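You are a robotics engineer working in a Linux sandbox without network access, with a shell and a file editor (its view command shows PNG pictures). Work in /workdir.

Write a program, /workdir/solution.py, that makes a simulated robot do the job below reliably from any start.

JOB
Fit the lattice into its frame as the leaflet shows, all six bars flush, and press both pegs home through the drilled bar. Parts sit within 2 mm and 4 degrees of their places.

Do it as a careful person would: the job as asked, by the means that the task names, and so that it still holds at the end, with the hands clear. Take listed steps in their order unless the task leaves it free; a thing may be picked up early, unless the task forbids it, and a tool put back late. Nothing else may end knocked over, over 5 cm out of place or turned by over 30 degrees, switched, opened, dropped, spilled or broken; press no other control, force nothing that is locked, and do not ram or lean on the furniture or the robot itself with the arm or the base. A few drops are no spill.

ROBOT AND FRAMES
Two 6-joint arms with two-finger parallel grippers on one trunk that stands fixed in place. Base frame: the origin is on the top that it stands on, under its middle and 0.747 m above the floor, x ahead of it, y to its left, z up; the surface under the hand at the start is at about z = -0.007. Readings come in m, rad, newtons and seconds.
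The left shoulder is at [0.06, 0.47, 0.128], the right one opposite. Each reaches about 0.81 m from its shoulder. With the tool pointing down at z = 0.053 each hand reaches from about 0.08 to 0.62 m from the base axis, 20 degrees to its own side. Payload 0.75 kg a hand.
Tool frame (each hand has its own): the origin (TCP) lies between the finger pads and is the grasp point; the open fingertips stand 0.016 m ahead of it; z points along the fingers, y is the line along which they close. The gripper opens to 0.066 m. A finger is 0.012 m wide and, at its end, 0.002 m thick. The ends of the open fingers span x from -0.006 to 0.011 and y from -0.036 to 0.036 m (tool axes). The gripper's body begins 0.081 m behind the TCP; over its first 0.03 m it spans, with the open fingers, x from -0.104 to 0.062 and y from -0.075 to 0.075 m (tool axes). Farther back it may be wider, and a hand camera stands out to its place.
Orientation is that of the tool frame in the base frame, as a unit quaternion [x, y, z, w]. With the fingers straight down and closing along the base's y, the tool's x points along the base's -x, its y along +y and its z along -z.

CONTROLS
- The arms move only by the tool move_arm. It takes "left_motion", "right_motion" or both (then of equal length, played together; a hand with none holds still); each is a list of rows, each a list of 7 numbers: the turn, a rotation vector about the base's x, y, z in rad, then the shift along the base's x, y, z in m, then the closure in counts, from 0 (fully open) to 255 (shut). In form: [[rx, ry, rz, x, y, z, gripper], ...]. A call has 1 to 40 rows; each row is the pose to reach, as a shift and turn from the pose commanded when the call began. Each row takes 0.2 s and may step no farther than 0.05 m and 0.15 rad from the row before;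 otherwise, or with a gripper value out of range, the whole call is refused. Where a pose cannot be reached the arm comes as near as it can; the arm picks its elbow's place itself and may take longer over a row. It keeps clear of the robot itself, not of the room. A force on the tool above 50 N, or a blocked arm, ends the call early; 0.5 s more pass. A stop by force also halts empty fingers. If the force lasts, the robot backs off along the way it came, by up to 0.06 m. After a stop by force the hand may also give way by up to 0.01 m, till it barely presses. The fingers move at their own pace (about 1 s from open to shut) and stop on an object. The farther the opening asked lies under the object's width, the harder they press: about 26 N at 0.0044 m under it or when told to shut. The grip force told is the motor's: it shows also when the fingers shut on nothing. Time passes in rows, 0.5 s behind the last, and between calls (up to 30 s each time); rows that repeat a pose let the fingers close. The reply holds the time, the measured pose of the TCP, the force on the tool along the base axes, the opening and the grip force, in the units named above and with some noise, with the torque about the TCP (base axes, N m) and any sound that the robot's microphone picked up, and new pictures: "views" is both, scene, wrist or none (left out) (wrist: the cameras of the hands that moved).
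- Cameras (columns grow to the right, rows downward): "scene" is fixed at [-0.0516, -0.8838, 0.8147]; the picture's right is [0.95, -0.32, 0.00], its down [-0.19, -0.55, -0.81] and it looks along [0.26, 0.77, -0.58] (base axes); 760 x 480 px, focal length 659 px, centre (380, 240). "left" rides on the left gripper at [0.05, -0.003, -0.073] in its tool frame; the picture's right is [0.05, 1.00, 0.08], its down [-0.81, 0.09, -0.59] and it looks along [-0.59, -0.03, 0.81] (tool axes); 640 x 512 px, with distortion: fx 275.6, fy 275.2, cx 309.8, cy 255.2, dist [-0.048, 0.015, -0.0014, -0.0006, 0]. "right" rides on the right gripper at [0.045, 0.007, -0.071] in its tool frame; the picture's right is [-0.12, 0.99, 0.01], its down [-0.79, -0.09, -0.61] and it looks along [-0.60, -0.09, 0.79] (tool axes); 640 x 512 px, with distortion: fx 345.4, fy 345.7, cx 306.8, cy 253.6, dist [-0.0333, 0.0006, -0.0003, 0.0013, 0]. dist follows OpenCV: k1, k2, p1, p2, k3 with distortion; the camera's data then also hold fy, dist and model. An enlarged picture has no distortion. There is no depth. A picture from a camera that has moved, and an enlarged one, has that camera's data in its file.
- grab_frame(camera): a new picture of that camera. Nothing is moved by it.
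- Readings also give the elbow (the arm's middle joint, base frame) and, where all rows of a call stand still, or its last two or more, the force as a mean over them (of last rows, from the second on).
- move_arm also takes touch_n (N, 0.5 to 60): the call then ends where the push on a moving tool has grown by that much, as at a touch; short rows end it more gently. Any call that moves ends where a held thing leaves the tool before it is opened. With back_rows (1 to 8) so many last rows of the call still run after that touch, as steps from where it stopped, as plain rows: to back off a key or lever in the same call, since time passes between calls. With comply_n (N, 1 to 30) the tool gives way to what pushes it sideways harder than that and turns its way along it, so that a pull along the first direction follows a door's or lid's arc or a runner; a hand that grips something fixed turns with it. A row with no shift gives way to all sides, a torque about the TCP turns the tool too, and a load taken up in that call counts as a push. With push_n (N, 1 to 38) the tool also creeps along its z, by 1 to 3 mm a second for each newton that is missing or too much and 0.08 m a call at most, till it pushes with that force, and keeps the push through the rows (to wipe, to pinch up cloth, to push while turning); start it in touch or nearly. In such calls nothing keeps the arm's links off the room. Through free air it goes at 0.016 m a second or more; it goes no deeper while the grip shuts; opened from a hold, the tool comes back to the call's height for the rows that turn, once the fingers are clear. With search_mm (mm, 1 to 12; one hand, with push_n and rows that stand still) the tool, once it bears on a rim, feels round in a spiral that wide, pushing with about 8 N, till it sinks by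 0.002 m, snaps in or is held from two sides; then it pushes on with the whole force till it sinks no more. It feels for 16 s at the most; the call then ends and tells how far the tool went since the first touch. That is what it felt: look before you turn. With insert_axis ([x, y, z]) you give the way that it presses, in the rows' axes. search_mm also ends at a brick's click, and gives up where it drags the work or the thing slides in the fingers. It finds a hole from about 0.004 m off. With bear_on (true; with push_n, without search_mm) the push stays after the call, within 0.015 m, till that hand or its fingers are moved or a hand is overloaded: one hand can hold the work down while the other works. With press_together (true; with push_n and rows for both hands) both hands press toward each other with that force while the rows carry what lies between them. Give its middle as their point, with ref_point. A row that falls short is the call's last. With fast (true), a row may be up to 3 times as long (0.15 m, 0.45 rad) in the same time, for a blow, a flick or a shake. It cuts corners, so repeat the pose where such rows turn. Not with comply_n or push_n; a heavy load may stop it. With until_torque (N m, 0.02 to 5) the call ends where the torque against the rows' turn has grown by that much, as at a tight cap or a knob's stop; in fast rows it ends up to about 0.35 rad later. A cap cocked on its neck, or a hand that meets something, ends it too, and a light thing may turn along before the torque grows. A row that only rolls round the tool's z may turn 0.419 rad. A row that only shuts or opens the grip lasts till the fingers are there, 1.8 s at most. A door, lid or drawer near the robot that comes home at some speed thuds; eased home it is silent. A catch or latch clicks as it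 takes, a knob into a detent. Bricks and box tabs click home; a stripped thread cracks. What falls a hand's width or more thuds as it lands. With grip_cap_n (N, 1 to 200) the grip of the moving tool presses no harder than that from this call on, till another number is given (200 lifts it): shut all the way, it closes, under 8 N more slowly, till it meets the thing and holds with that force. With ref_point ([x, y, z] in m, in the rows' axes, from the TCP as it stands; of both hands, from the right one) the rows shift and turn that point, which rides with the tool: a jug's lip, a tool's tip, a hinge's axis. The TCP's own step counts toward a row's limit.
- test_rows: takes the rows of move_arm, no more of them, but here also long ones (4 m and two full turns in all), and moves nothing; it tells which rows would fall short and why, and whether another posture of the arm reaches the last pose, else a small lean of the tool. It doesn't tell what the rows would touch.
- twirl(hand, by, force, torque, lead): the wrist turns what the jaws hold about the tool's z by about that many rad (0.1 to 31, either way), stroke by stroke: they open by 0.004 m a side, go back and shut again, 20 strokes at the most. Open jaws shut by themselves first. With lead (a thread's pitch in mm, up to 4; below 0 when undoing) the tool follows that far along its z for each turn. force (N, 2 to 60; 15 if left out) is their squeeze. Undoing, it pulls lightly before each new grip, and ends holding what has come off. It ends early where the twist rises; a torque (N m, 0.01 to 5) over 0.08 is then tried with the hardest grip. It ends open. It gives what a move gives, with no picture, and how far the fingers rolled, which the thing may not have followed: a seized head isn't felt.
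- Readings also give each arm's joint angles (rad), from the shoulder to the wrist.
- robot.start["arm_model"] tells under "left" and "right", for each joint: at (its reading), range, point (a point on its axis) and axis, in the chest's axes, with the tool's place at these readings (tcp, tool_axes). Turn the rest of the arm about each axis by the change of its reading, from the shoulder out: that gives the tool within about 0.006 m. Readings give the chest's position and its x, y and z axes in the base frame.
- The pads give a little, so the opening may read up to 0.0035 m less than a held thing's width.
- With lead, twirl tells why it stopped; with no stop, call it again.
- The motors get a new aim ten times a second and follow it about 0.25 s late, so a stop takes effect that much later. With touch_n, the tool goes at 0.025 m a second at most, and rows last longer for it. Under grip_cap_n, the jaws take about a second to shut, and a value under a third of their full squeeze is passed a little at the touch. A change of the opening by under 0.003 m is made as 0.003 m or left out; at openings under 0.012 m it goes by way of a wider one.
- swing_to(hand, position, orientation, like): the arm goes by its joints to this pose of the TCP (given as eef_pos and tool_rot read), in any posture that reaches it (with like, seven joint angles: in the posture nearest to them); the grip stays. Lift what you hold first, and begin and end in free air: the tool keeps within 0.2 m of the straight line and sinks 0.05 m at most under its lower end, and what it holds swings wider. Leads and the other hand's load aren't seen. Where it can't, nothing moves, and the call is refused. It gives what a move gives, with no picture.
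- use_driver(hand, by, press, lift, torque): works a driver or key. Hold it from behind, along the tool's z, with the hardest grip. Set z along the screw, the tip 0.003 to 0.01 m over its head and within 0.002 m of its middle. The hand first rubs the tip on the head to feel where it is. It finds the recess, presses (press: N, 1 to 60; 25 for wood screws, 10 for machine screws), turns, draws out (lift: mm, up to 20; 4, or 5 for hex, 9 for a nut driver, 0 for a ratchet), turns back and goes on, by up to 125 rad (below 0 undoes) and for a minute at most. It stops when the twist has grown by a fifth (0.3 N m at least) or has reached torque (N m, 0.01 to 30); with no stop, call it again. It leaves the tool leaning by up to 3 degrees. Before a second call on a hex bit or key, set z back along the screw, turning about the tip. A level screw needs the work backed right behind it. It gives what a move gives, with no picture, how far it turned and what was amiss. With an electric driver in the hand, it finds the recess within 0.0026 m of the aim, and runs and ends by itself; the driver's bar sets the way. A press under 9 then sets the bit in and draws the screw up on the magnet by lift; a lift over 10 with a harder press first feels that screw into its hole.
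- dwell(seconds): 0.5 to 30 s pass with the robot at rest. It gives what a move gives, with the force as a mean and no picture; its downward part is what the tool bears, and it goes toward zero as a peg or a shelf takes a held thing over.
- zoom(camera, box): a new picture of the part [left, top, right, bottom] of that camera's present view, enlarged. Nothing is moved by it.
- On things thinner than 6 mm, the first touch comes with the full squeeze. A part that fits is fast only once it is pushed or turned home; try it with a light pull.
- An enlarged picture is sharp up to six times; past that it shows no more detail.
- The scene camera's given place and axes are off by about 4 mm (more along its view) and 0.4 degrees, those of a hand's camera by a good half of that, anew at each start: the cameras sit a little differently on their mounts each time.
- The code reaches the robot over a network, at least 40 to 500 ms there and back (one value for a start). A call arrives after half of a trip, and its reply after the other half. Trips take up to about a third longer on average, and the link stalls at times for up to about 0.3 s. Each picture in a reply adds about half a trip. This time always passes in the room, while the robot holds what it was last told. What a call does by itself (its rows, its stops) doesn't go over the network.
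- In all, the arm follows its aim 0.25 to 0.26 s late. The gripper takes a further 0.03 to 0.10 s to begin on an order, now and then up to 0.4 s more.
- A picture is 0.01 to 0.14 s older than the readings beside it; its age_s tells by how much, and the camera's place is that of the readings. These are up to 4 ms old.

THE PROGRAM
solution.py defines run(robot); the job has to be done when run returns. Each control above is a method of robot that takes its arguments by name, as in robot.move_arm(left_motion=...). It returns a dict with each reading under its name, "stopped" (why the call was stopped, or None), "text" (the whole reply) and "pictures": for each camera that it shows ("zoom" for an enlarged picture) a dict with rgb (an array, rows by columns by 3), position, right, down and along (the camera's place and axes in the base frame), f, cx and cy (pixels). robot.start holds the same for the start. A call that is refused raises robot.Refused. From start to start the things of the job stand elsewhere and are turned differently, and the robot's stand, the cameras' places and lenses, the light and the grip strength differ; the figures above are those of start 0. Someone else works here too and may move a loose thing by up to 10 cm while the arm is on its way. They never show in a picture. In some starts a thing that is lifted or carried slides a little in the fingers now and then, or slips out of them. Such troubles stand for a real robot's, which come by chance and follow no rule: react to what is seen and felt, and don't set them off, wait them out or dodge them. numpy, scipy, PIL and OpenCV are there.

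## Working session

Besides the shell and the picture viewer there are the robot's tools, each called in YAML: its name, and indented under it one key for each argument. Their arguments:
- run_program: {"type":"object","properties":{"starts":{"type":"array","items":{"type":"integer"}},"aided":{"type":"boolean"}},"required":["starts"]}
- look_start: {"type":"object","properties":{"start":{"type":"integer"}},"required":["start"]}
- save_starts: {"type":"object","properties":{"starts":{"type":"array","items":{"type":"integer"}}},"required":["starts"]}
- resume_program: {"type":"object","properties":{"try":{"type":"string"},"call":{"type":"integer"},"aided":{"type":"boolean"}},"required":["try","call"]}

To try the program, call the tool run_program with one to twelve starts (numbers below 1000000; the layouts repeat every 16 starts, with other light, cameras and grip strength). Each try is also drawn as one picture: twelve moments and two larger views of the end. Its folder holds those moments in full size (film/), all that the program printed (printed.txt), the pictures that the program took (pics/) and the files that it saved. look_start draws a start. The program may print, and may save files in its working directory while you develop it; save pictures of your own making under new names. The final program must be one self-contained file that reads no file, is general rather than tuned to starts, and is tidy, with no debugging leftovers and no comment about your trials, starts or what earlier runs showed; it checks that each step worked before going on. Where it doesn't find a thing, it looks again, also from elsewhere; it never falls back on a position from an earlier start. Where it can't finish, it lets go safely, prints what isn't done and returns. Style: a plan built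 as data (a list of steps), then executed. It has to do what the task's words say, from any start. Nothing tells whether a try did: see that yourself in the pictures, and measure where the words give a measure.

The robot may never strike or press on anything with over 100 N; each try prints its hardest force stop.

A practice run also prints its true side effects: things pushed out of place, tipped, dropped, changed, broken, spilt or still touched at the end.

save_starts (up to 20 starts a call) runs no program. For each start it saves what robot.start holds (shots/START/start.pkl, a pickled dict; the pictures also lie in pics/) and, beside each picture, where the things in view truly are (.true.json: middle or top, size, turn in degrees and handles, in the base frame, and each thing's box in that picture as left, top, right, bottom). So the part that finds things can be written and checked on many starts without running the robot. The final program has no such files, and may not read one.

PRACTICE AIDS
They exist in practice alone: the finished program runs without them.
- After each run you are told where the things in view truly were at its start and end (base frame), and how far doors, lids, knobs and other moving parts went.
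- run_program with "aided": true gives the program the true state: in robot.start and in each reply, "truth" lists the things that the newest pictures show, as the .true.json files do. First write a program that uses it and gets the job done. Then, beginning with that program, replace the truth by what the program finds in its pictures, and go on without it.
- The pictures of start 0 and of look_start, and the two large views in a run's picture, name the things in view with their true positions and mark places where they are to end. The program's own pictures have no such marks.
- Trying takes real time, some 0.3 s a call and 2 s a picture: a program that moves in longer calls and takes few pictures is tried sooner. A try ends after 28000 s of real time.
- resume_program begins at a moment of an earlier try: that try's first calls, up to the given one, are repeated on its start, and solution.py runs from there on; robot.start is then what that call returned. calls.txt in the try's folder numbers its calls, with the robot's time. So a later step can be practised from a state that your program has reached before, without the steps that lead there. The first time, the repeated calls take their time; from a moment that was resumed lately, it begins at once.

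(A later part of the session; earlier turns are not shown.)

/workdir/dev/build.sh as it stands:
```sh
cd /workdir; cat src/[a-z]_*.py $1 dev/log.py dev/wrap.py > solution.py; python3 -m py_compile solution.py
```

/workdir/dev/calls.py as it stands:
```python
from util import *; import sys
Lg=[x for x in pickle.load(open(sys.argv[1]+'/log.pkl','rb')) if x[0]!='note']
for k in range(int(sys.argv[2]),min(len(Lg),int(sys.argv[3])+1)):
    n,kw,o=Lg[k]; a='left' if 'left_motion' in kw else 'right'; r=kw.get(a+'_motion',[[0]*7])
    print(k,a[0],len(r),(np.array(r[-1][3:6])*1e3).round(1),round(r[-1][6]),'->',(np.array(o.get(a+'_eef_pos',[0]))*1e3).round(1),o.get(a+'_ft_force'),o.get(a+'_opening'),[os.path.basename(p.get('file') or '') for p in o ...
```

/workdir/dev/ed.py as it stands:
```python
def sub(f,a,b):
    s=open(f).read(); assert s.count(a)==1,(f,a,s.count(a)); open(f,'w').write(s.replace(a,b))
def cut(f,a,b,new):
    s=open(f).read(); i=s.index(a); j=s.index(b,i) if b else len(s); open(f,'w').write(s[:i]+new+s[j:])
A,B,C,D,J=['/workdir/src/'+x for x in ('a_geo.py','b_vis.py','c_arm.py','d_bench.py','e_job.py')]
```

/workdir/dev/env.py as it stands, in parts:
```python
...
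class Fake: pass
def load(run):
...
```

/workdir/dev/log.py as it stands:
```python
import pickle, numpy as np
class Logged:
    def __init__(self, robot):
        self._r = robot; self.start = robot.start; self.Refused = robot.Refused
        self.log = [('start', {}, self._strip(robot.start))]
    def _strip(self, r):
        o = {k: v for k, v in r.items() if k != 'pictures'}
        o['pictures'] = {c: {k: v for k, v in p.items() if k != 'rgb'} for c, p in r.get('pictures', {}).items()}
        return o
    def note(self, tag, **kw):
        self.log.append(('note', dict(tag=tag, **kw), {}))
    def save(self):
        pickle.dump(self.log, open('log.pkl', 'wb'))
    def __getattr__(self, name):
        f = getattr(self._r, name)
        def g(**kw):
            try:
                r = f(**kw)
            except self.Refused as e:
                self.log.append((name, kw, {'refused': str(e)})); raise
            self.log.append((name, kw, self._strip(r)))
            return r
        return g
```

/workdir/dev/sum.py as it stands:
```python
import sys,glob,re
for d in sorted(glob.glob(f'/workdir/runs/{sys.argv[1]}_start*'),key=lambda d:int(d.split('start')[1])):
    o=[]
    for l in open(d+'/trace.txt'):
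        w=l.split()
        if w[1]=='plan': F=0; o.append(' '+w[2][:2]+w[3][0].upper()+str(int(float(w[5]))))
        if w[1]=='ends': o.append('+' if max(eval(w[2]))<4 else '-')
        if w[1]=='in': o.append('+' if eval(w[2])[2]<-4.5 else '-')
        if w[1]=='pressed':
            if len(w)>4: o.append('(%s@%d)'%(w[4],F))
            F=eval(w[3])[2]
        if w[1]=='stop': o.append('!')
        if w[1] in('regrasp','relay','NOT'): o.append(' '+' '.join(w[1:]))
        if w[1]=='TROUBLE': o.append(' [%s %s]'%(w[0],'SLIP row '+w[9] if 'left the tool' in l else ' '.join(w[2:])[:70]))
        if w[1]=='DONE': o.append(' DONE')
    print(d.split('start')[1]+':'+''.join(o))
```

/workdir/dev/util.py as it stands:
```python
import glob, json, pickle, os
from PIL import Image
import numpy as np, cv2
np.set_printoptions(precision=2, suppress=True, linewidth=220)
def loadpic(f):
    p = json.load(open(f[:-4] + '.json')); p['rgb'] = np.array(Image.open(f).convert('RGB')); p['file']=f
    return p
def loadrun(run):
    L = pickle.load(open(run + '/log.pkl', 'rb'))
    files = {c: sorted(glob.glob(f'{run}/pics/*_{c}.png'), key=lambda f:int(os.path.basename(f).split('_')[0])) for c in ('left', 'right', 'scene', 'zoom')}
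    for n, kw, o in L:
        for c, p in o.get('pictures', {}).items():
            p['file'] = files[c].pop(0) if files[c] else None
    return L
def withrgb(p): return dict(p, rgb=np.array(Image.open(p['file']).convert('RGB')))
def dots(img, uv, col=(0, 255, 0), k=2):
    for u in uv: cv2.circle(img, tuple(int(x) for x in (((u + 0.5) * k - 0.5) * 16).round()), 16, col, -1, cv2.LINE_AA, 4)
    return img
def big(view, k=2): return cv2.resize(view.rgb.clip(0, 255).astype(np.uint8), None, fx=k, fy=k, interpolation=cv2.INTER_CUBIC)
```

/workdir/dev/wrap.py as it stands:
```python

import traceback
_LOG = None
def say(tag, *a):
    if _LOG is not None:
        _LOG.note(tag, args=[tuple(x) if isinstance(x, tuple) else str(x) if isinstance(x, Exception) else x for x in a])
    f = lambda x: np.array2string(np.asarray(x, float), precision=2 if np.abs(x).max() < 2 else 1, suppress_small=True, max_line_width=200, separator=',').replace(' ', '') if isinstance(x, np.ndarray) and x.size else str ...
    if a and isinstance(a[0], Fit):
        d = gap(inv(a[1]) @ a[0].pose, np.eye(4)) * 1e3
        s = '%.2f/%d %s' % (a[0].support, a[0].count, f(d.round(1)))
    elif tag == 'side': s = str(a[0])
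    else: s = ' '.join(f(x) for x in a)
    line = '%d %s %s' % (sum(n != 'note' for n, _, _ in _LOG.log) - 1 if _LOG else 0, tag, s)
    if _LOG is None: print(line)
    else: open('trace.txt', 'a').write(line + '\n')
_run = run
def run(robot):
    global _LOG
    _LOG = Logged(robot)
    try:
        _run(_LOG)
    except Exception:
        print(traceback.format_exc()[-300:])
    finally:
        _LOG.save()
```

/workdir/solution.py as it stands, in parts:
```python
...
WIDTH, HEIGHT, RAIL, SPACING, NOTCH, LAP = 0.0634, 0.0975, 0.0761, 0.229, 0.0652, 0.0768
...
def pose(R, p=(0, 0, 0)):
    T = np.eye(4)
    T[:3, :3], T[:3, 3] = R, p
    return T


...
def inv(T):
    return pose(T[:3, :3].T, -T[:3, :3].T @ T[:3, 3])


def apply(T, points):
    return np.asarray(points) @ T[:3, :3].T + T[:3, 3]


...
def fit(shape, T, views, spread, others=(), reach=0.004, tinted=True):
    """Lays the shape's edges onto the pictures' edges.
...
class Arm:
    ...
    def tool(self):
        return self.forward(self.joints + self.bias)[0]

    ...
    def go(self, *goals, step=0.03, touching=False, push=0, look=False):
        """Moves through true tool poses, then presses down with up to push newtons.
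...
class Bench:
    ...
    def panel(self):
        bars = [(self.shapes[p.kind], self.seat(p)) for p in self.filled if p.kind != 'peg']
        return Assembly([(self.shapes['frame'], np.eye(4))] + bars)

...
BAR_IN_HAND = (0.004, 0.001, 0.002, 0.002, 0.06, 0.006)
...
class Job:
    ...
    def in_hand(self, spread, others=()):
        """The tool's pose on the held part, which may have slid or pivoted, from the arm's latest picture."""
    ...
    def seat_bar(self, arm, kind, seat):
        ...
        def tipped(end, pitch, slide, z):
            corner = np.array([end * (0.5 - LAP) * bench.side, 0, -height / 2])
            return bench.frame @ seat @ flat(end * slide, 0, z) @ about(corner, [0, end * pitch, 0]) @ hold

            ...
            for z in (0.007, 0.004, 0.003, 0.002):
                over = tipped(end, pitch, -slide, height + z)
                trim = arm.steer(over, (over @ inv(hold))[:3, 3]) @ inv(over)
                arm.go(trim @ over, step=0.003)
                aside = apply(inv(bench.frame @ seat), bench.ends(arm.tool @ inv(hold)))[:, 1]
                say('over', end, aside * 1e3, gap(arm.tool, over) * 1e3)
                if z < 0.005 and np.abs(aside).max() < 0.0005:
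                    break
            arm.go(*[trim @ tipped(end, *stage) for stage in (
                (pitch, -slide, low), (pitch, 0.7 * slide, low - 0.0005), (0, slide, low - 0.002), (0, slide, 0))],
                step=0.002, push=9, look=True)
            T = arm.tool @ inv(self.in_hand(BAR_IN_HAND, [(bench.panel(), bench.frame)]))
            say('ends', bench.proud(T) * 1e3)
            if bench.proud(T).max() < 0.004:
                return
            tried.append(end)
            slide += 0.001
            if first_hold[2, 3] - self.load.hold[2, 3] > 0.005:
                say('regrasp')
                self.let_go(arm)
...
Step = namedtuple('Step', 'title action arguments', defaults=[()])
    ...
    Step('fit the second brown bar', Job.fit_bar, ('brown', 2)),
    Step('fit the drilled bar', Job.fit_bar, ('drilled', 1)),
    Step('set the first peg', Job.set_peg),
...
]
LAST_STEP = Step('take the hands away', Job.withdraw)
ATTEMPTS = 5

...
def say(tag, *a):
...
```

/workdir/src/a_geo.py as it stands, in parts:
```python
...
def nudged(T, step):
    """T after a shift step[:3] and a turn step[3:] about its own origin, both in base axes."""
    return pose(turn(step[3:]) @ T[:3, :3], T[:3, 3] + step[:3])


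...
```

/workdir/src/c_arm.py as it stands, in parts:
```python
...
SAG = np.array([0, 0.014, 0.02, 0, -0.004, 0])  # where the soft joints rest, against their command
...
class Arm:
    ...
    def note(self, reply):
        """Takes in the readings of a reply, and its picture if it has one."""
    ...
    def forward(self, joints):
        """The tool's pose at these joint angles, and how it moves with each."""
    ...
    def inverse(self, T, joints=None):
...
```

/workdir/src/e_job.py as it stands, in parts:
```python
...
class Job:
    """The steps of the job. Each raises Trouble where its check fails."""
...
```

View /workdir/v/m.png

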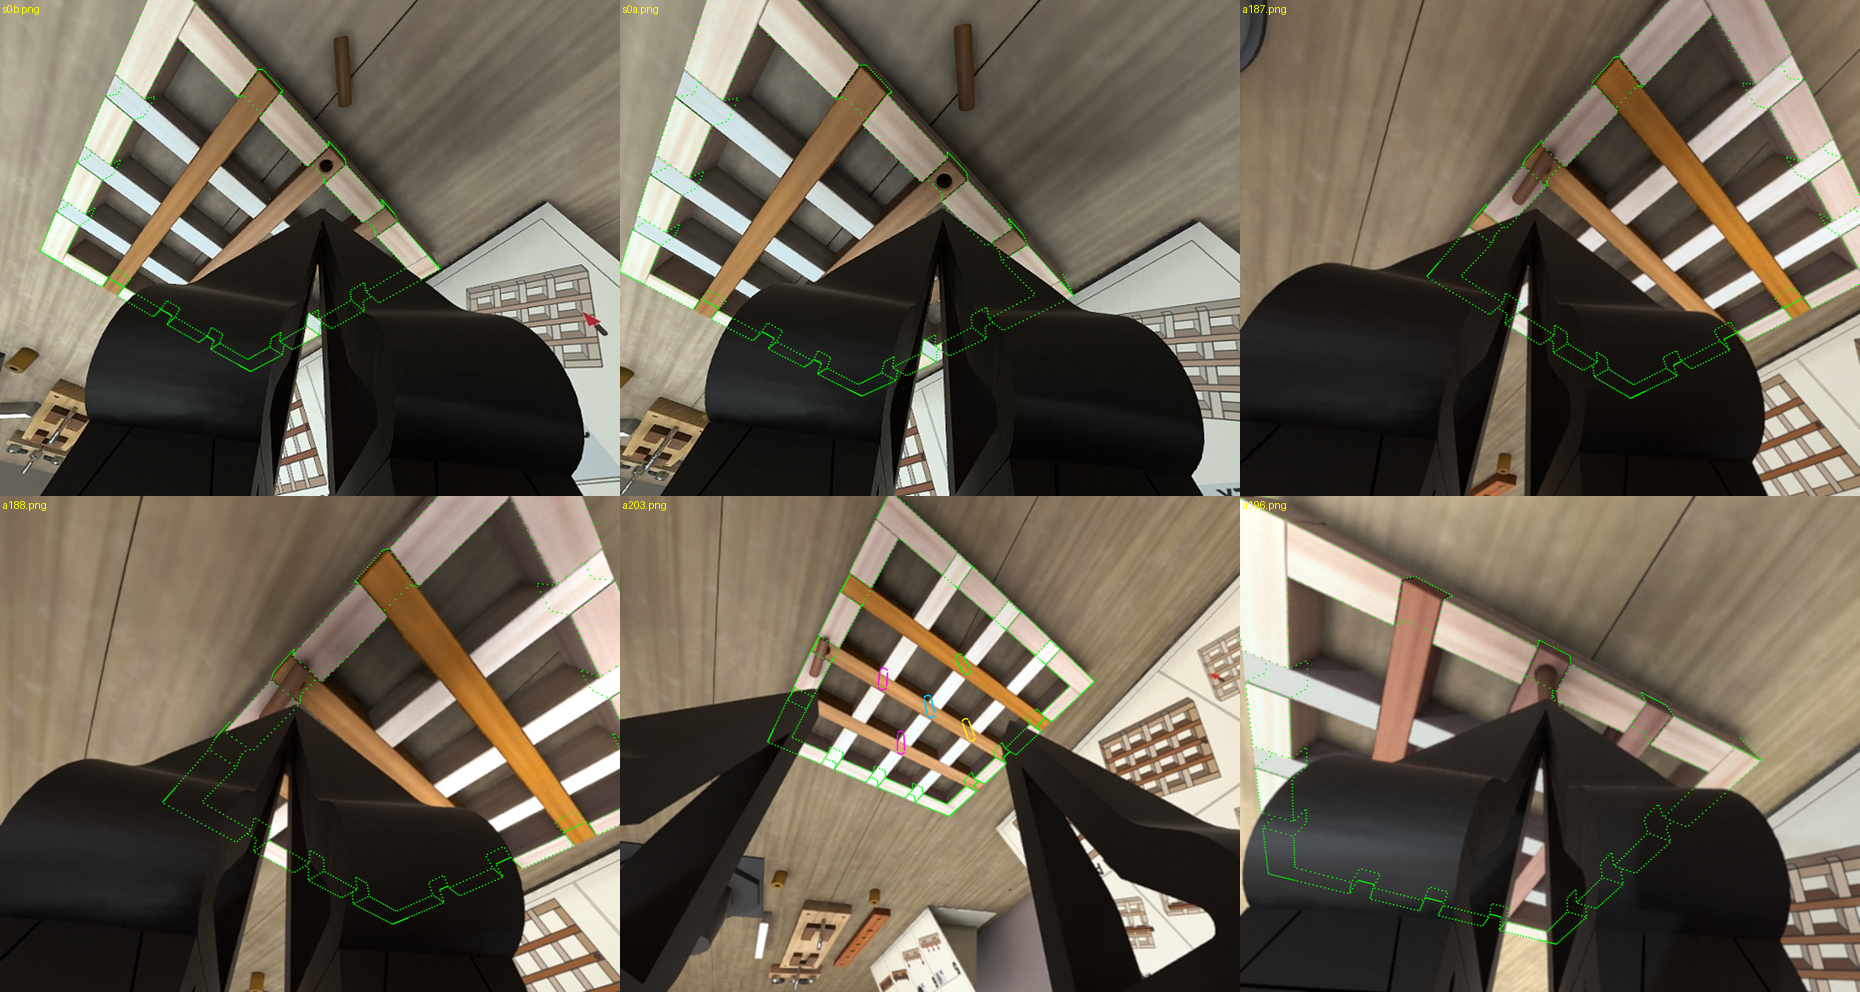

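```bash
cd /workdir && cat > dev/seat.py <<'E'
import sys,glob
for d in sorted(glob.glob(f'/workdir/runs/{sys.argv[1]}_start*'),key=lambda d:int(d.split('start')[1])):
    o=[];n=0
    for l in open(d+'/trace.txt'):
        w=l.split()
        if w[1]=='plan': k=w[2][:2]+w[3][0].upper(); bad=False
        if w[1]=='over' and len(w)>4: ov=w; n+=1
        if w[1]=='held': h=w
        if w[1]=='ends':
            e=eval(w[2]); 
            if max(e)>4 or bad: o.append('%s@%s n%d end%s aside%s x%.1f -> %s held%s'%(k,w[0],n,ov[2],ov[3],eval(ov[4])[0],w[2],h[3])); bad=True
            n=0
    if o: print(d.split('start')[1]+': '+'\n   '.join(o))
E
python3 dev/seat.py 017; grep -B3 "TROUBLE the .* bar is not where" runs/017_start*/trace.txt | cut -c6-110; python3 dev/calls.py runs/017_start14 108 118 | cut -c1-90; python3 - <<'E'
import pickle,glob
for d in sorted(glob.glob('/workdir/runs/017_start*')):
    L=pickle.load(open(d+'/log.pkl','rb'))
    print(d[-7:],[max(o.get(a+'_gripper_force',0) for n,k,o in L) for a in ('left','right')],[(i,o['heard']) for i,(n,k,o) in enumerate(x for x in L if x[0]!='note') if o.get('heard')])
E
```

```text
0: paR@52 n4 end-1 aside[1.8,0.82] x0.7 -> [11.,10.9] held[0.1,-0.,-0.5,0.1,20.6,2.5]
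   paR@58 n2 end1 aside[0.18,-0.18] x0.2 -> [-0.35,-0.05] held[0.2,0.,-0.3,0.,7.8,-0.1]
1: paL@32 n2 end-1 aside[0.26,0.13] x0.6 -> [1.2,12.6] held[-0.,0.,1.1,-0.,-41.2,0.8]
   paL@38 n2 end1 aside[0.39,0.16] x-0.8 -> [0.13,0.32] held[-0.,-0.,0.2,0.,-7.,-1.2]
5: brR@104 n4 end1 aside[-0.33,-0.87] x-0.1 -> [-4.6,4.4] held[5.5,0.2,-0.,-0.,-22.7,4.6]
   brR@113 n4 end-1 aside[-0.59,-1.74] x-0.5 -> [-4.4,-0.5] held[-3.5,-0.9,-2.3,0.,-10.7,-9.]
6: brR@118 n2 end-1 aside[-0.45,-0.22] x-0.5 -> [10.,11.] held[3.3,-0.1,-0.4,-0.,10.6,-3.4]
   brR@127 n4 end-1 aside[-2.6,-2.4] x0.2 -> [-3.1,2.4] held[2.5,-0.1,0.3,0.,-31.6,-4.5]
14: brL@104 n4 end1 aside[0.07,1.04] x-0.2 -> [11.4,10.3] held[-1.1,0.7,17.,0.1,8.1,-2.6]
   brL@117 n2 end-1 aside[-0.43,0.24] x0.6 -> [-1.,0.3] held[-0.3,0.,0.4,0.,-8.3,5.4]
   brR@136 n4 end1 aside[-0.16,-0.89] x-0.0 -> [9.9,11.9] held[1.4,0.,11.5,0.5,-11.2,5.5]
   brR@151 n4 end-1 aside[-0.82,0.01] x-0.4 -> [-1.69,-0.91] held[0.8,-0.2,-0.3,-0.,1.,-7.2]
   drR@169 n4 end1 aside[-0.11,-0.51] x0.3 -> [10.3,12.3] held[1.7,-0.2,10.5,-0.5,3.6,-7.5]
   drR@184 n4 end-1 aside[-0.6,-0.43] x0.3 -> [-1.73,-0.5] held[1.6,-0.,-0.7,-0.,4.2,2.]
017_start1/trace.txt-111 bar 0.97/216 [-0.2,-0.5,-1.,-0.,-0.2,2.6]
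017_start1/trace.txt-111 holes 1.34
017_start1/trace.txt-112 bar 0.04/6 [0.,0.8,0.4,0.,-0.1,0.5]
017_start1/trace.txt:112 TROUBLE the drilled bar is not where it was

017_start14/trace.txt-38 plan pale left 0.62 0.0 [0.7,-84.1]
017_start14/trace.txt-39 bar 1.00/238 [0.6,-0.1,0.7,-1.4,-1.5,0.8]
017_start14/trace.txt-40 bar 0.10/22 [2.4,-0.4,1.,-0.3,-0.,1.2]
017_start14/trace.txt:40 TROUBLE the pale bar is not where it was

017_start3/trace.txt-20 plan pale left 0.2 0.0 [15.1,12.5]
017_start3/trace.txt-22 bar 1.00/239 [0.1,-0.1,0.3,0.5,-0.4,0.6]
017_start3/trace.txt-23 bar 0.21/42 [0.5,-3.,1.,0.4,-0.8,3.]
017_start3/trace.txt:23 TROUBLE the pale bar is not where it was

017_start6/trace.txt-20 plan pale left 0.65 0.0 [20.2,-86.6]
017_start6/trace.txt-22 bar 1.00/229 [2.3,1.8,-2.2,0.1,2.2,2.2]
017_start6/trace.txt-23 bar 0.09/17 [0.1,-1.1,-0.9,0.,0.6,-10.8]
017_start6/trace.txt:23 TROUBLE the pale bar is not where it was
108 l 1 [ -0.5   8.2 -19.4] 164 -> [183.   60.1  48.1] [0.8, -3.6, 2.3] 0.0234 [] {"left j
109 l 3 [  0.2  -1.3 -17.5] 164 -> [183.5  58.5  31.4] [-0.2, -2.3, 2.7] 0.0234 [] {"left 
110 l 2 [0. 0. 0.] 255 -> [183.5  58.3  31.1] [0.2, -2.3, 3.6] 0.015 [] {"left joints allo
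111 l 5 [ 1.9 -5.7 39.6] 255 -> [182.8  59.8  54.7] [1.1, 1.1, -4.9] 0.015 [] {"left joint
112 l 5 [-6.2 -0.3 30.9] 255 -> [179.3  58.7  85.2] [0.6, 0.7, -6.0] 0.015 [''] {"left joi
113 l 5 [  1.2   5.5 -32.6] 255 -> [181.9  58.7  67.3] [1.0, -1.5, 2.7] 0.015 [] {"left jo
114 l 2 [-0.   1.4 -5.8] 255 -> [182.6  60.   62.4] [1.6, -2.1, 3.2] 0.015 [] {"left joint
115 l 2 [-1.1  0.1 -3.9] 255 -> [182.4  60.1  59.1] [1.7, -1.4, 3.4] 0.015 [] {"left joint
116 l 40 [ -4.5  -1.  -38.2] 255 -> [176.3  57.6  21. ] [1.0, -2.3, 3.5] 0.015 [] {"left j
117 l 9 [ -2.1   7.3 -14.8] 255 -> [176.4  57.8  18.8] [2.1, -3.7, 16.1] 0.015 [''] {"left
118 l 1 [ 2.8 -9.5 18.7] 255 -> [176.3  57.7  18.8] [1.3, -2.4, 0.4] 0.015 [] {"left joint
_start0 [26.6, 26.6] [(160, 'snap')]
_start1 [21.6, 21.5] [(168, 'snap'), (197, 'snap')]
start12 [27.6, 27.6] [(150, 'snap'), (178, 'snap')]
start14 [33.9, 33.7] [(215, 'snap'), (243, 'snap')]
_start3 [32.5, 32.3] [(172, 'snap'), (207, 'snap')]
_start5 [33.6, 33.6] [(166, 'snap')]
_start6 [33.6, 33.5] [(196, 'snap'), (224, 'snap')]
_start7 [33.4, 33.6] [(158, 'snap'), (186, 'snap')]
```

```bash
cd /workdir && sh dev/build.sh && PYTHONPATH=dev python3 - <<'E'
from ed import *
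S='/workdir/solution.py'
cut(S,'            arm.go(*[trim @ tipped(end, *stage)','            T = arm.tool @ inv(self.in_hand(BAR','''            st=np.array([(pitch, -slide, height+z),(pitch, -slide, low), (pitch, 0.7 * slide, low - 0.0005), (0, slide, low - 0.002), (0, slide, 0)])
            if kind=='pale':
                arm.go(*[trim @ tipped(end, *stage) for stage in st[1:]],step=0.002, push=9, look=True)
            else:
                F0=bench.frame
                for u in (1,1.5,2,2.25,2.5,2.75,3,4):
                    stage=[np.interp(u,range(5),st[:,i]) for i in range(3)]
                    arm.go(trim @ tipped(end, *stage),step=0.002,touching=True,look=True,push=9*(u==4))
                    corner = np.array([end * (0.5 - LAP) * bench.side, 0, -height / 2])
                    c0=apply(inv(F0@seat)@arm.tool@inv(hold),corner)-corner
                    h=self.in_hand((0.0001,*BAR_IN_HAND[1:]), [(bench.panel(), bench.frame)])
                    f=fit(bench.panel(), F0, [arm.view], (0.004, 0.004, 0.001, 0.002, 0.002, 0.02),[(bench.panel(), F0),(bench.shapes[kind], arm.tool @ inv(h))], reach=0.008)
                    c1=apply(inv(f.pose@seat)@arm.tool@inv(h),corner)-corner
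                    say('DBG',end,u,np.array(stage)*1e3,'tool',c0*1e3,'rel',c1*1e3,'frame',(inv(F0@seat)@f.pose@seat)[:3,3]*1e3,round(f.support,2),arm.force)
''')
cut(S,"    Step('fit the drilled bar'","]\nLAST_STEP","")
E
```

```text
(no output)
```

run_program:
  starts: [14]
  aided: true

```text
start 14: the program ran to its end; ended at 448 s after 185 calls; force stops 0; side effects: none; picture: runs/018_start14/film.png
truly, at the start (base frame, m): lattice frame middle [0.205, 0.001, 0.007], turned 6.0 degrees; pale lattice bar middle [0.309, 0.179, 0.007], turned 1.0 degrees; pale lattice bar middle [0.328, 0.239, 0.007], turned 11.0 degrees; pale lattice bar middle [0.291, -0.293, 0.007], turned -162.0 degrees; brown lattice bar middle [0.282, 0.305, 0.007], turned 12.0 degrees; drilled lattice bar middle [0.341, -0.153, 0.007], turned 7.0 degrees; brown lattice bar middle [0.204, -0.218, 0.007], turned 14.0 degrees; dark peg middle [0.268, 0.381, 0.023], turned 40.0 degrees; dark peg middle [0.31, 0.378, 0.023], turned 102.0 degrees; guide bar middle [0.49, -0.556, 0.002], turned -95.0 degrees; brass spacer middle [0.336, -0.345, 0.007], turned -74.0 degrees; short rail blank middle [0.293, -0.585, 0.006], turned -90.0 degrees; brass spacer middle [0.274, -0.348, 0.007], turned -93.0 degrees; drill jig leaflet middle [0.648, -0.542, 0.127], turned -84.0 degrees; peg block middle [0.289, 0.38, 0.005], turned -4.0 degrees; bush block middle [0.388, -0.793, 0.006], turned 6.0 degrees
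truly, at the end (base frame, m): lattice frame middle [0.198, 0.003, 0.007], turned 5.0 degrees; pale lattice bar middle [0.198, 0.003, 0.007], turned -85.0 degrees; pale lattice bar middle [0.254, 0.008, 0.007], turned -85.0 degrees; pale lattice bar middle [0.142, -0.002, 0.007], turned -85.0 degrees; brown lattice bar middle [0.193, 0.06, 0.007], turned 5.0 degrees; drilled lattice bar middle [0.341, -0.153, 0.007], turned 7.0 degrees; brown lattice bar middle [0.202, -0.054, 0.007], turned 5.0 degrees; dark peg middle [0.268, 0.381, 0.023], turned 40.0 degrees; dark peg middle [0.31, 0.378, 0.023], turned 102.0 degrees; peg block middle [0.289, 0.38, 0.005], turned -4.0 degrees; brass spacer middle [0.274, -0.348, 0.007], turned -93.0 degrees; brass spacer middle [0.336, -0.345, 0.007], turned -74.0 degrees; short rail blank middle [0.293, -0.585, 0.006], turned -90.0 degrees; guide bar middle [0.49, -0.556, 0.002], turned -95.0 degrees; drill jig leaflet middle [0.648, -0.542, 0.127], turned -84.0 degrees; bush block middle [0.388, -0.793, 0.006], turned 6.0 degrees
All steps are done.
```

```bash
cd /workdir && python3 dev/sum.py 018; grep "DBG\|ends" runs/018_start14/trace.txt
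```

```text
14: paL0+ paL0+ paR0+ brL0+ brR0- regrasp- regrasp- regrasp+ DONE
34 ends [1.33,0.41]
49 ends [1.51,0.23]
66 ends [0.66,0.03]
84 DBG -1 1 [140.,-4.5,6.6] tool [4.2,-0.9,11.] rel [4.2,0.2,11.] frame [-0.36,-0.11,0.17] 0.92 [-0.4,-0.4,9.3]
85 DBG -1 1.5 [140.,-0.7,6.3] tool [1.2,-0.6,7.9] rel [0.7,0.2,9.3] frame [-0.09,0.11,0.22] 0.91 [0.6,-2.8,3.1]
86 DBG -1 2 [140.,3.1,6.1] tool [0.9,-0.7,6.6] rel [0.3,0.2,8.2] frame [0.01,0.02,0.19] 0.9 [2.4,-3.8,2.3]
87 DBG -1 2.25 [105.,3.5,5.7] tool [0.1,0.1,6.] rel [-0.,0.2,8.3] frame [-0.52,0.68,0.19] 0.93 [-0.2,3.3,1.4]
88 DBG -1 2.5 [70.,3.8,5.3] tool [-0.5,-0.9,7.1] rel [0.2,0.1,8.7] frame [-1.13,0.03,0.15] 0.9 [-3.,9.6,-0.8]
89 DBG -1 2.75 [35.,4.2,5.] tool [-1.1,-0.9,7.3] rel [0.3,0.5,5.7] frame [-1.24,-0.36,0.48] 0.87 [-0.4,0.6,4.2]
90 DBG -1 3 [0.,4.5,4.6] tool [-1.5,-0.1,5.] rel [0.41,0.65,0.53] frame [-1.38,0.18,0.1] 0.88 [0.5,-0.3,1.2]
91 DBG -1 4 [0.,4.5,0.] tool [-1.54,-0.41,1.03] rel [0.04,0.36,-1.35] frame [-1.43,0.15,0.14] 0.88 [1.2,3.7,17.1]
91 ends [-1.18,-0.67]
109 DBG 1 1 [140.,-4.5,6.6] tool [-4.1,0.9,6.2] rel [-3.7,0.3,7.] frame [-0.26,-0.02,-0.02] 0.96 [-0.6,-0.4,4.2]
110 DBG 1 1.5 [140.,-0.7,6.3] tool [-1.,0.5,6.1] rel [-0.5,-0.3,7.8] frame [-0.12,0.08,0.08] 0.96 [-5.1,-9.3,-0.4]
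111 DBG 1 2 [140.,3.1,6.1] tool [-0.1,1.6,5.5] rel [-0.2,0.4,7.4] frame [0.56,0.04,-0.05] 0.94 [-6.3,-9.6,0.6]
112 DBG 1 2.25 [105.,3.5,5.7] tool [1.2,2.6,10.] rel [0.7,0.3,11.2] frame [0.74,0.72,-0.03] 0.93 [1.9,6.,3.2]
113 DBG 1 2.5 [70.,3.8,5.3] tool [1.5,2.4,10.9] rel [2.1,-0.2,19.4] frame [0.9,0.76,-0.07] 0.95 [0.1,-2.8,16.9]
114 DBG 1 2.75 [35.,4.2,5.] tool [3.5,2.4,12.8] rel [3.1,0.3,14.8] frame [0.99,1.08,-0.08] 0.97 [-1.1,-3.5,18.8]
115 DBG 1 3 [0.,4.5,4.6] tool [5.3,2.8,14.7] rel [3.5,0.4,11.5] frame [1.32,1.47,0.17] 0.94 [-0.4,-5.3,19.4]
116 DBG 1 4 [0.,4.5,0.] tool [4.2,2.2,-4.] rel [3.2,0.5,11.8] frame [1.3,1.66,0.25] 0.91 [1.,1.7,12.2]
116 ends [11.2,12.1]
130 DBG -1 1 [140.,-5.5,6.6] tool [6.3,0.3,10.4] rel [3.2,-0.,21.] frame [0.09,0.13,-0.08] 0.96 [-0.3,0.7,11.4]
131 DBG -1 1.5 [140.,-0.8,6.3] tool [2.4,0.3,4.9] rel [-0.9,-0.4,15.3] frame [0.24,0.51,0.04] 0.94 [1.3,1.8,2.4]
132 DBG -1 2 [140.,3.8,6.1] tool [-2.2,0.7,5.3] rel [-5.3,0.2,15.7] frame [0.08,0.42,0.03] 0.94 [3.4,9.2,-3.6]
133 DBG -1 2.25 [105.,4.3,5.7] tool [-4.7,0.8,5.6] rel [-7.5,0.2,16.2] frame [0.04,0.48,-0.01] 0.92 [-2.6,-7.8,0.2]
134 DBG -1 2.5 [70.,4.7,5.3] tool [-5.6,1.,6.4] rel [-7.5,0.3,12.8] frame [0.12,0.79,-0.11] 0.93 [-2.9,-6.1,0.8]
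135 DBG -1 2.75 [35.,5.1,5.] tool [-6.4,1.1,8.1] rel [-7.4,0.2,10.9] frame [-0.02,1.06,-0.04] 0.93 [-3.5,-11.8,6.1]
136 DBG -1 3 [0.,5.5,4.6] tool [-6.5,1.3,10.2] rel [-7.3,0.5,11.] frame [0.31,0.97,-0.12] 0.92 [-1.6,-2.,13.6]
137 DBG -1 4 [0.,5.5,0.] tool [-6.1,1.4,-3.5] rel [-7.5,0.3,9.] frame [0.3,1.23,-0.22] 0.93 [-0.8,0.5,13.6]
137 ends [11.,11.4]
151 DBG 1 1 [140.,-6.5,6.6] tool [-5.9,2.,7.2] rel [-3.2,0.7,20.2] frame [-0.05,0.16,0.04] 0.97 [0.1,0.7,4.9]
152 DBG 1 1.5 [140.,-1.,6.3] tool [-0.9,1.3,6.1] rel [2.1,0.2,21.2] frame [0.04,0.11,0.3] 0.92 [-4.5,-7.8,0.2]
153 DBG 1 2 [140.,4.5,6.1] tool [4.2,1.5,6.4] rel [6.9,0.2,21.6] frame [0.13,0.3,0.19] 0.95 [-4.7,-10.,-0.3]
154 DBG 1 2.25 [105.,5.,5.7] tool [6.,3.1,9.6] rel [8.3,2.8,23.5] frame [-0.06,0.23,0.1] 0.96 [3.6,6.8,0.2]
155 DBG 1 2.5 [70.,5.5,5.3] tool [7.2,2.7,13.8] rel [8.5,2.6,23.5] frame [0.15,0.47,0.22] 0.95 [2.1,2.5,10.3]
156 DBG 1 2.75 [35.,6.,5.] tool [8.2,2.6,15.9] rel [9.,2.3,23.2] frame [-0.01,0.69,0.15] 0.92 [-0.9,-7.4,19.7]
157 DBG 1 3 [0.,6.5,4.6] tool [8.6,2.3,14.9] rel [8.3,0.8,41.6] frame [0.35,1.09,0.05] 0.93 [0.4,-4.9,19.4]
158 DBG 1 4 [0.,6.5,0.] tool [9.3,2.2,8.2] rel [9.2,1.,21.9] frame [0.27,1.42,0.13] 0.9 [0.1,-3.1,24.7]
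158 ends [8.7,23.1]
172 DBG -1 1 [140.,-7.5,6.6] tool [7.1,0.3,6.5] rel [6.7,-0.3,8.] frame [-0.05,0.27,0.12] 0.93 [-0.2,1.6,5.8]
173 DBG -1 1.5 [140.,-1.1,6.3] tool [2.3,0.2,5.7] rel [1.9,-0.2,8.9] frame [-0.59,-0.18,0.17] 0.87 [3.7,10.2,-2.6]
174 DBG -1 2 [140.,5.2,6.1] tool [-2.7,-0.9,6.5] rel [1.7,-0.4,9.7] frame [-5.3,-2.,0.1] 0.91 [3.8,9.1,-3.2]
175 DBG -1 2.25 [105.,5.8,5.7] tool [-3.6,-0.8,6.] rel [1.9,-0.4,7.4] frame [-5.9,-1.9,-0.] 0.92 [-1.6,-9.6,2.2]
176 DBG -1 2.5 [70.,6.4,5.3] tool [-4.5,-0.5,6.2] rel [2.6,-0.3,2.4] frame [-6.2,-1.6,0.1] 0.92 [-3.1,-11.4,3.6]
177 DBG -1 2.75 [35.,6.9,5.] tool [-4.7,1.7,5.1] rel [2.4,-0.,1.6] frame [-6.4,0.2,0.3] 0.92 [-1.9,-7.1,1.7]
178 DBG -1 3 [0.,7.5,4.6] tool [-5.6,0.8,4.5] rel [2.1,-0.6,1.5] frame [-7.2,0.,0.] 0.89 [-1.7,-7.3,-0.2]
179 DBG -1 4 [0.,7.5,0.] tool [-6.3,-0.2,-1.] rel [1.79,-0.69,-0.98] frame [-8.,-0.6,0.1] 0.91 [2.6,1.6,16.5]
179 ends [-0.99,-0.28]
```

```bash
cd /workdir && cat > dev/fr.py <<'E'
from env import *
def series(run):
    Lg=loadrun(run); r=Fake(); r.start=dict(Lg[0][2]); r.start['pictures']={c:withrgb(p) for c,p in r.start['pictures'].items()}
    job=Job(r); out={a.name:[] for a in job.arms}; k=0
    aim={a.name:a.joints-SAG for a in job.arms}; last=None
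    for n,kw,o in Lg[1:]:
        if n=='note':
            if last: last['tags'].append(kw['tag'])
            continue
        k+=1
        if 'refused' in o: continue
        for a in job.arms:
            rows=kw.get(a.name+'_motion')
            if not rows: continue
            path=[]
            for row in rows:
                T=nudged(a.command,np.roll(row[:6],3)); aim[a.name]=a.inverse(T,a.inverse(T,aim[a.name])); path.append(aim[a.name])
            a.command=T; q0=a.joints; a.note(dict(o,pictures={}))
            last=dict(k=k,path=np.array(path),q0=q0,q=a.joints,z=a.tool[2,3],F=a.force,tags=[],J=a.forward(a.joints)[1]); out[a.name].append(last)
            if o['stopped']: return out
    return out
if __name__=='__main__':
  S={}
  for run in sorted(glob.glob('runs/01[67]_start*')):
    for name,s in series(run).items():
        if len(s)>30: S[run[5:]+name[0]]=s
  pickle.dump(S,open('dev/fr.pkl','wb'))
E
python3 dev/fr.py; cat > dev/fr2.py <<'E'
import pickle,numpy as np
np.set_printoptions(precision=1, suppress=True, linewidth=220)
S=pickle.load(open('dev/fr.pkl','rb'))
for key,s in S.items():
    free=[x for x in s if x['z']>0.062 or 'over' in x['tags'] or 'grasp' in x['tags']]
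    lag=np.array([x['q']-x['path'][-1] for x in free]); mv=np.array([x['q']-x['q0'] for x in free])
    lastd=np.array([x['path'][-1]-x['path'][max(0,len(x['path'])-4)] for x in free])
    D=[];R=[];G=[]
    for j in range(6):
        m=(np.abs(mv[:,j])>0.003)&(mv[:,j]*lastd[:,j]>0)
        A=np.c_[np.ones(m.sum()),-np.sign(mv[m,j])]; c=np.linalg.lstsq(A,lag[m,j],rcond=None)[0]
        D.append(c[1]); G.append(c[0]); R.append(np.std(lag[m,j]-A@c))
    print('%-13s'%key,'sag',np.array(G)*1e3,'drag',np.array(D)*1e3,'res',np.array(R)*1e3)
E
python3 dev/fr2.py
```

```text
016_start10l  sag [  6.3  19.1  15.8 -10.9  -4.6   8.6] drag [7.3 8.  9.3 1.5 2.  6.6] res [ 6.2 12.5 11.3  7.7 13.3  8.2]
016_start10r  sag [ 1.4 11.5 12.4 -3.4 -1.7  0.5] drag [3.  7.2 9.8 2.7 2.3 4.8] res [3.9 7.4 4.1 2.8 4.2 4.4]
016_start11l  sag [ 5.7 14.4 20.1 -7.1 -9.6  6.3] drag [6.2 3.9 9.4 2.6 3.1 7. ] res [5.2 9.5 8.  5.5 6.7 6.9]
016_start11r  sag [ 1.   8.  18.3 -3.2 -5.4  2. ] drag [ 3.2  4.6 10.5  1.6  2.7  4.9] res [3.8 7.8 3.7 2.1 3.5 4.3]
016_start12l  sag [ 3.4  9.3 24.1 -7.8 -9.2  6.4] drag [4.1 3.6 9.9 1.5 3.5 3.7] res [5.9 9.7 9.3 5.7 7.5 9.5]
016_start12r  sag [ 1.   6.2 22.1 -4.7 -7.  -0.4] drag [ 4.8  4.3 10.5  2.   3.3  6.4] res [4.7 7.7 6.5 3.2 5.3 5.5]
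016_start13l  sag [ 1.  12.5 20.6 -2.1 -4.   1.2] drag [3.9 8.5 9.1 1.8 2.4 5. ] res [4.2 8.3 8.4 4.4 4.4 4.6]
016_start13r  sag [ 7.5 16.6 18.8 -9.5 -9.8  7.7] drag [ 5.6  3.4  8.3 -0.5  2.6  9.1] res [ 6.1 10.1  9.8  4.2  7.3  5.8]
016_start14l  sag [ 5.  13.9 19.6 -6.9 -9.8  2.6] drag [3.2 2.6 9.5 0.5 3.5 4.3] res [ 7.7 11.5 11.2  6.5  7.9  6.2]
016_start14r  sag [ 4.2 12.  23.3 -0.6 -7.4  3. ] drag [ 2.6  6.8 10.4  3.8  4.6  5.6] res [ 6.3 13.8 11.7 10.3  8.   6.7]
016_start15l  sag [ 1.  14.3 18.4 -3.1 -6.4  2.2] drag [ 3.8  7.4 10.   2.   3.1  5.2] res [3.3 8.3 6.9 4.7 5.1 4.6]
016_start15r  sag [ 2.  10.1 21.6 -5.2 -8.8  2.4] drag [ 5.3  5.5 10.9  1.4  3.7  7.4] res [4.3 6.8 5.6 2.6 3.6 6.1]
016_start9l   sag [ 1.6 11.2 19.8 -5.6 -7.6  3.6] drag [5.4 5.6 8.5 2.4 2.1 5.7] res [3.5 7.4 5.3 4.1 4.5 5.4]
016_start9r   sag [  1.3   8.5  27.8  -6.3 -11.4   1.8] drag [3.  6.9 9.9 1.4 2.9 5.2] res [ 3.4 10.   7.3  3.3  5.9  4.7]
017_start0l   sag [ 7.2 20.8 17.3 -8.8 -5.6  5.6] drag [ 3.3  6.2 11.7  1.7  3.2  4.5] res [ 6.  11.4 10.8  7.3 10.2  7.6]
017_start0r   sag [ 3.8 16.9 -0.5 -2.1  6.9  2. ] drag [6.5 6.6 7.1 0.8 3.1 7.3] res [5.3 9.  5.8 3.3 4.9 6.2]
017_start1l   sag [ 1.6 13.9 20.6 -6.3 -9.   1.7] drag [5.  7.  9.2 1.2 2.9 6.3] res [2.9 7.9 7.4 3.8 5.9 5.8]
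017_start1r   sag [ 0.7  8.3 20.5 -3.7 -6.1  0.1] drag [ 4.9  5.1 10.4  2.1  3.   4.1] res [3.4 6.9 4.7 3.2 3.9 4.9]
017_start12l  sag [ 3.8 15.8 20.3 -8.2 -8.1  8.9] drag [6.5 4.8 9.3 1.8 3.1 4.6] res [ 5.9  7.   8.   7.1  5.2 10.5]
017_start12r  sag [ 1.9 10.6 21.6 -4.1 -5.8  1. ] drag [ 4.3  5.7 11.1  1.5  2.9  6.1] res [4.2 8.3 6.  2.2 4.8 4. ]
017_start14l  sag [  4.4  22.5  16.6  -4.3 -11.4   0.6] drag [ 4.   7.2 11.7  2.8  2.   4.3] res [ 7.5 10.1 10.7  8.4 11.9  8.5]
017_start14r  sag [ 3.8 19.6 17.9  2.8 -5.2  0.3] drag [3.3 7.7 9.8 3.3 2.2 6.3] res [ 6.6 10.   9.1  7.7  6.2  7.4]
017_start3l   sag [ 2.3 12.  21.4 -4.3 -5.9  4.6] drag [ 4.   6.3 10.   2.   3.2  4.7] res [2.9 8.9 5.6 4.2 5.1 5. ]
017_start3r   sag [ 3.2  9.5 23.3 -6.4 -9.7  3.4] drag [ 3.4  6.  12.3  0.9  2.8  5.9] res [4.1 9.  5.7 2.9 5.1 4.9]
017_start5l   sag [ 1.8 18.5 17.7 -6.3 -6.   3.7] drag [ 3.7  4.4 10.5  2.5  5.   5.2] res [ 4.4 11.1  9.4  4.5  8.5  7.2]
017_start5r   sag [ 3.1 18.1  2.2 -0.8  4.9  4.1] drag [5.8 6.3 9.  3.1 1.2 7.5] res [6.2 7.5 6.  3.1 5.4 6.6]
017_start6l   sag [ 3.5 22.4 15.2 -5.4 -8.9  3.9] drag [ 5.2  5.9 11.1  4.3  3.8  7.7] res [5.4 9.2 9.5 7.7 8.5 8.8]
017_start6r   sag [ 5.4 13.6 23.   3.4 -8.9  3.4] drag [ 3.9  5.1 10.8  2.5  4.1  5.5] res [ 4.9 10.   8.8 11.8  5.8  6.4]
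017_start7l   sag [ 4.9 22.6 11.4 -5.8 -4.1  4.9] drag [6.5 4.3 8.9 2.2 1.7 8.3] res [4.7 9.8 8.2 6.3 8.6 6.8]
017_start7r   sag [ 3.6 19.1 21.1  0.4 -4.5  2.9] drag [4.9 8.7 9.2 0.9 2.1 6.3] res [ 4.4 11.9  8.9  7.1  6.9  6.1]
```

```bash
cd /workdir && cat > dev/fr2.py <<'E'
import pickle,numpy as np
np.set_printoptions(precision=1, suppress=True, linewidth=220)
S=pickle.load(open('dev/fr.pkl','rb'))
ALL=[[] for j in range(6)]
for key,s in S.items():
    free=lambda x: x['z']>0.045 and not set(x['tags'])&{'pressed','ends','in','sunk'} or 'over' in x['tags'] or 'grasp' in x['tags']
    D=[[] for j in range(6)]
    for a,b in zip(s,s[1:]):
        if not(free(a) and free(b)) or np.abs(b['q']-a['q'])[:5].max()>0.25: continue
        for j in range(6):
            d=[]
            for x in (a,b):
                mv=x['q'][j]-x['q0'][j]; p=x['path'][:,j]; 
                mono=abs(p[-1]-(p.max() if mv>0 else p.min()))<1e-4
                d.append(np.sign(mv) if abs(mv)>0.002 and mono else 0)
            if d[0]*d[1]<0:
                v=-((b['q']-b['path'][-1])[j]-(a['q']-a['path'][-1])[j])/(d[1]-d[0]); D[j].append(v*1e3); ALL[j].append((v*1e3,abs(b['J'][2,1]),abs(b['q'][j]-b['q0'][j])))
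    if key.startswith('017'): print('%-13s'%key,' '.join('%4.1f±%.1f(%2d)'%(np.median(d),np.std(d),len(d)) if d else '     -      ' for d in D))
for j in range(6):
    A=np.array(ALL[j]); print(j,len(A),'by reach',[np.median(A[(A[:,1]>a)&(A[:,1]<=b),0]).round(1) for a,b in ((0,.3),(.3,.4),(.4,.5),(.5,.8))],'by size',[np.median(A[(A[:,2]>a)&(A[:,2]<=b),0]).round(1) for a,b in ((0,.006),(.006,.015),(.015,.05),(.05,.8))],np.std(A[:,0]).round(1))
E
python3 dev/fr2.py 2>/dev/null
```

```text
017_start0l    4.4±1.1( 3)  7.9±5.2( 5) 10.1±5.8(13)  1.9±1.7(15)  2.5±3.4(12)  3.7±3.2( 6)
017_start0r    5.8±0.0( 1) 12.7±2.6( 2)  8.6±2.3( 5)  0.9±1.5(12)  4.6±3.2( 8)  5.8±1.2( 5)
017_start1l    4.4±0.9( 4)  9.0±2.0( 4)  8.0±3.5( 9)  2.2±1.4( 9)  2.7±1.7( 9)  5.3±2.1( 6)
017_start1r    3.3±0.5( 2)  8.1±0.3( 2)  9.9±2.1( 4)  1.7±0.9( 7)  2.0±2.6( 5)  2.3±2.0( 5)
017_start12l   4.5±4.5( 5) 10.5±4.2( 8)  8.1±2.1( 6)  2.3±2.0(16)  3.1±3.1( 9)  3.2±2.0( 8)
017_start12r   4.6±1.1( 3) 11.7±1.1( 2) 10.0±2.4( 4)  1.8±1.6( 6)  1.4±0.5( 2)  6.3±2.1( 5)
017_start14l   3.7±1.3( 6)  4.1±3.6( 4)  6.7±3.4( 9)  1.1±1.7(10)  0.8±3.6(13)  3.6±2.4( 8)
017_start14r   2.5±2.4( 5) 10.4±1.3( 6)  7.4±4.3(13)  2.3±1.4(10)  1.6±3.1(11)  3.3±1.7( 7)
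017_start3l    4.2±0.7( 3)  8.4±3.6( 7) 10.5±1.4( 7)  1.6±1.8(16)  2.7±1.8(12)  2.5±2.8(13)
017_start3r    2.2±0.7( 3) 12.3±0.5( 3)  8.7±6.1( 6)  0.6±1.5( 4)  3.5±1.6( 4)  4.4±1.6( 2)
017_start5l    3.1±1.1( 8) 14.0±3.2( 3) 11.4±3.0( 7)  1.1±2.4( 8)  3.6±3.2( 8)  0.1±2.5(10)
017_start5r    6.7±2.1( 3) 13.6±1.9( 2) 10.1±2.9( 5)  3.4±2.0( 6)  0.7±3.0( 6)  8.4±4.0( 6)
017_start6l    5.9±1.8( 5)  5.6±2.3( 7)  7.9±2.6(11)  2.2±2.3(16)  1.5±3.0(13)  4.1±3.8(15)
017_start6r    4.5±0.0( 1)      -        8.2±3.9( 2)  2.8±1.2( 5)  4.0±2.5( 3)  6.1±2.5( 5)
017_start7l    3.6±1.7( 3)  4.1±3.4( 6)  8.8±1.9( 9)  2.9±1.0( 4)  0.6±1.8( 8)  5.7±4.5( 5)
017_start7r    4.1±0.9( 3) 11.6±3.8( 5)  3.6±4.8( 6)  1.8±1.8( 5)  0.4±3.1( 5)  7.1±3.3( 2)
0 106 by reach [np.float64(3.6), np.float64(6.0), np.float64(4.3), np.float64(3.6)] by size [np.float64(4.8), np.float64(3.7), np.float64(4.4), np.float64(3.9)] 2.1
1 118 by reach [np.float64(3.1), np.float64(7.2), np.float64(10.8), np.float64(13.2)] by size [np.float64(13.1), np.float64(12.1), np.float64(13.0), np.float64(7.9)] 4.0
2 202 by reach [np.float64(8.1), np.float64(8.9), np.float64(9.3), np.float64(8.7)] by size [np.float64(1.6), np.float64(8.4), np.float64(8.8), np.float64(9.7)] 4.1
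3 235 by reach [np.float64(-0.1), np.float64(2.0), np.float64(2.0), np.float64(1.9)] by size [np.float64(1.9), np.float64(1.2), np.float64(1.4), np.float64(3.0)] 2.0
4 221 by reach [np.float64(0.0), np.float64(2.5), np.float64(2.5), np.float64(2.2)] by size [np.float64(-1.0), np.float64(1.3), np.float64(1.9), np.float64(3.1)] 3.0
5 181 by reach [np.float64(-0.4), np.float64(3.1), np.float64(4.2), np.float64(4.1)] by size [np.float64(3.4), np.float64(2.3), np.float64(3.4), np.float64(7.1)] 3.5
```

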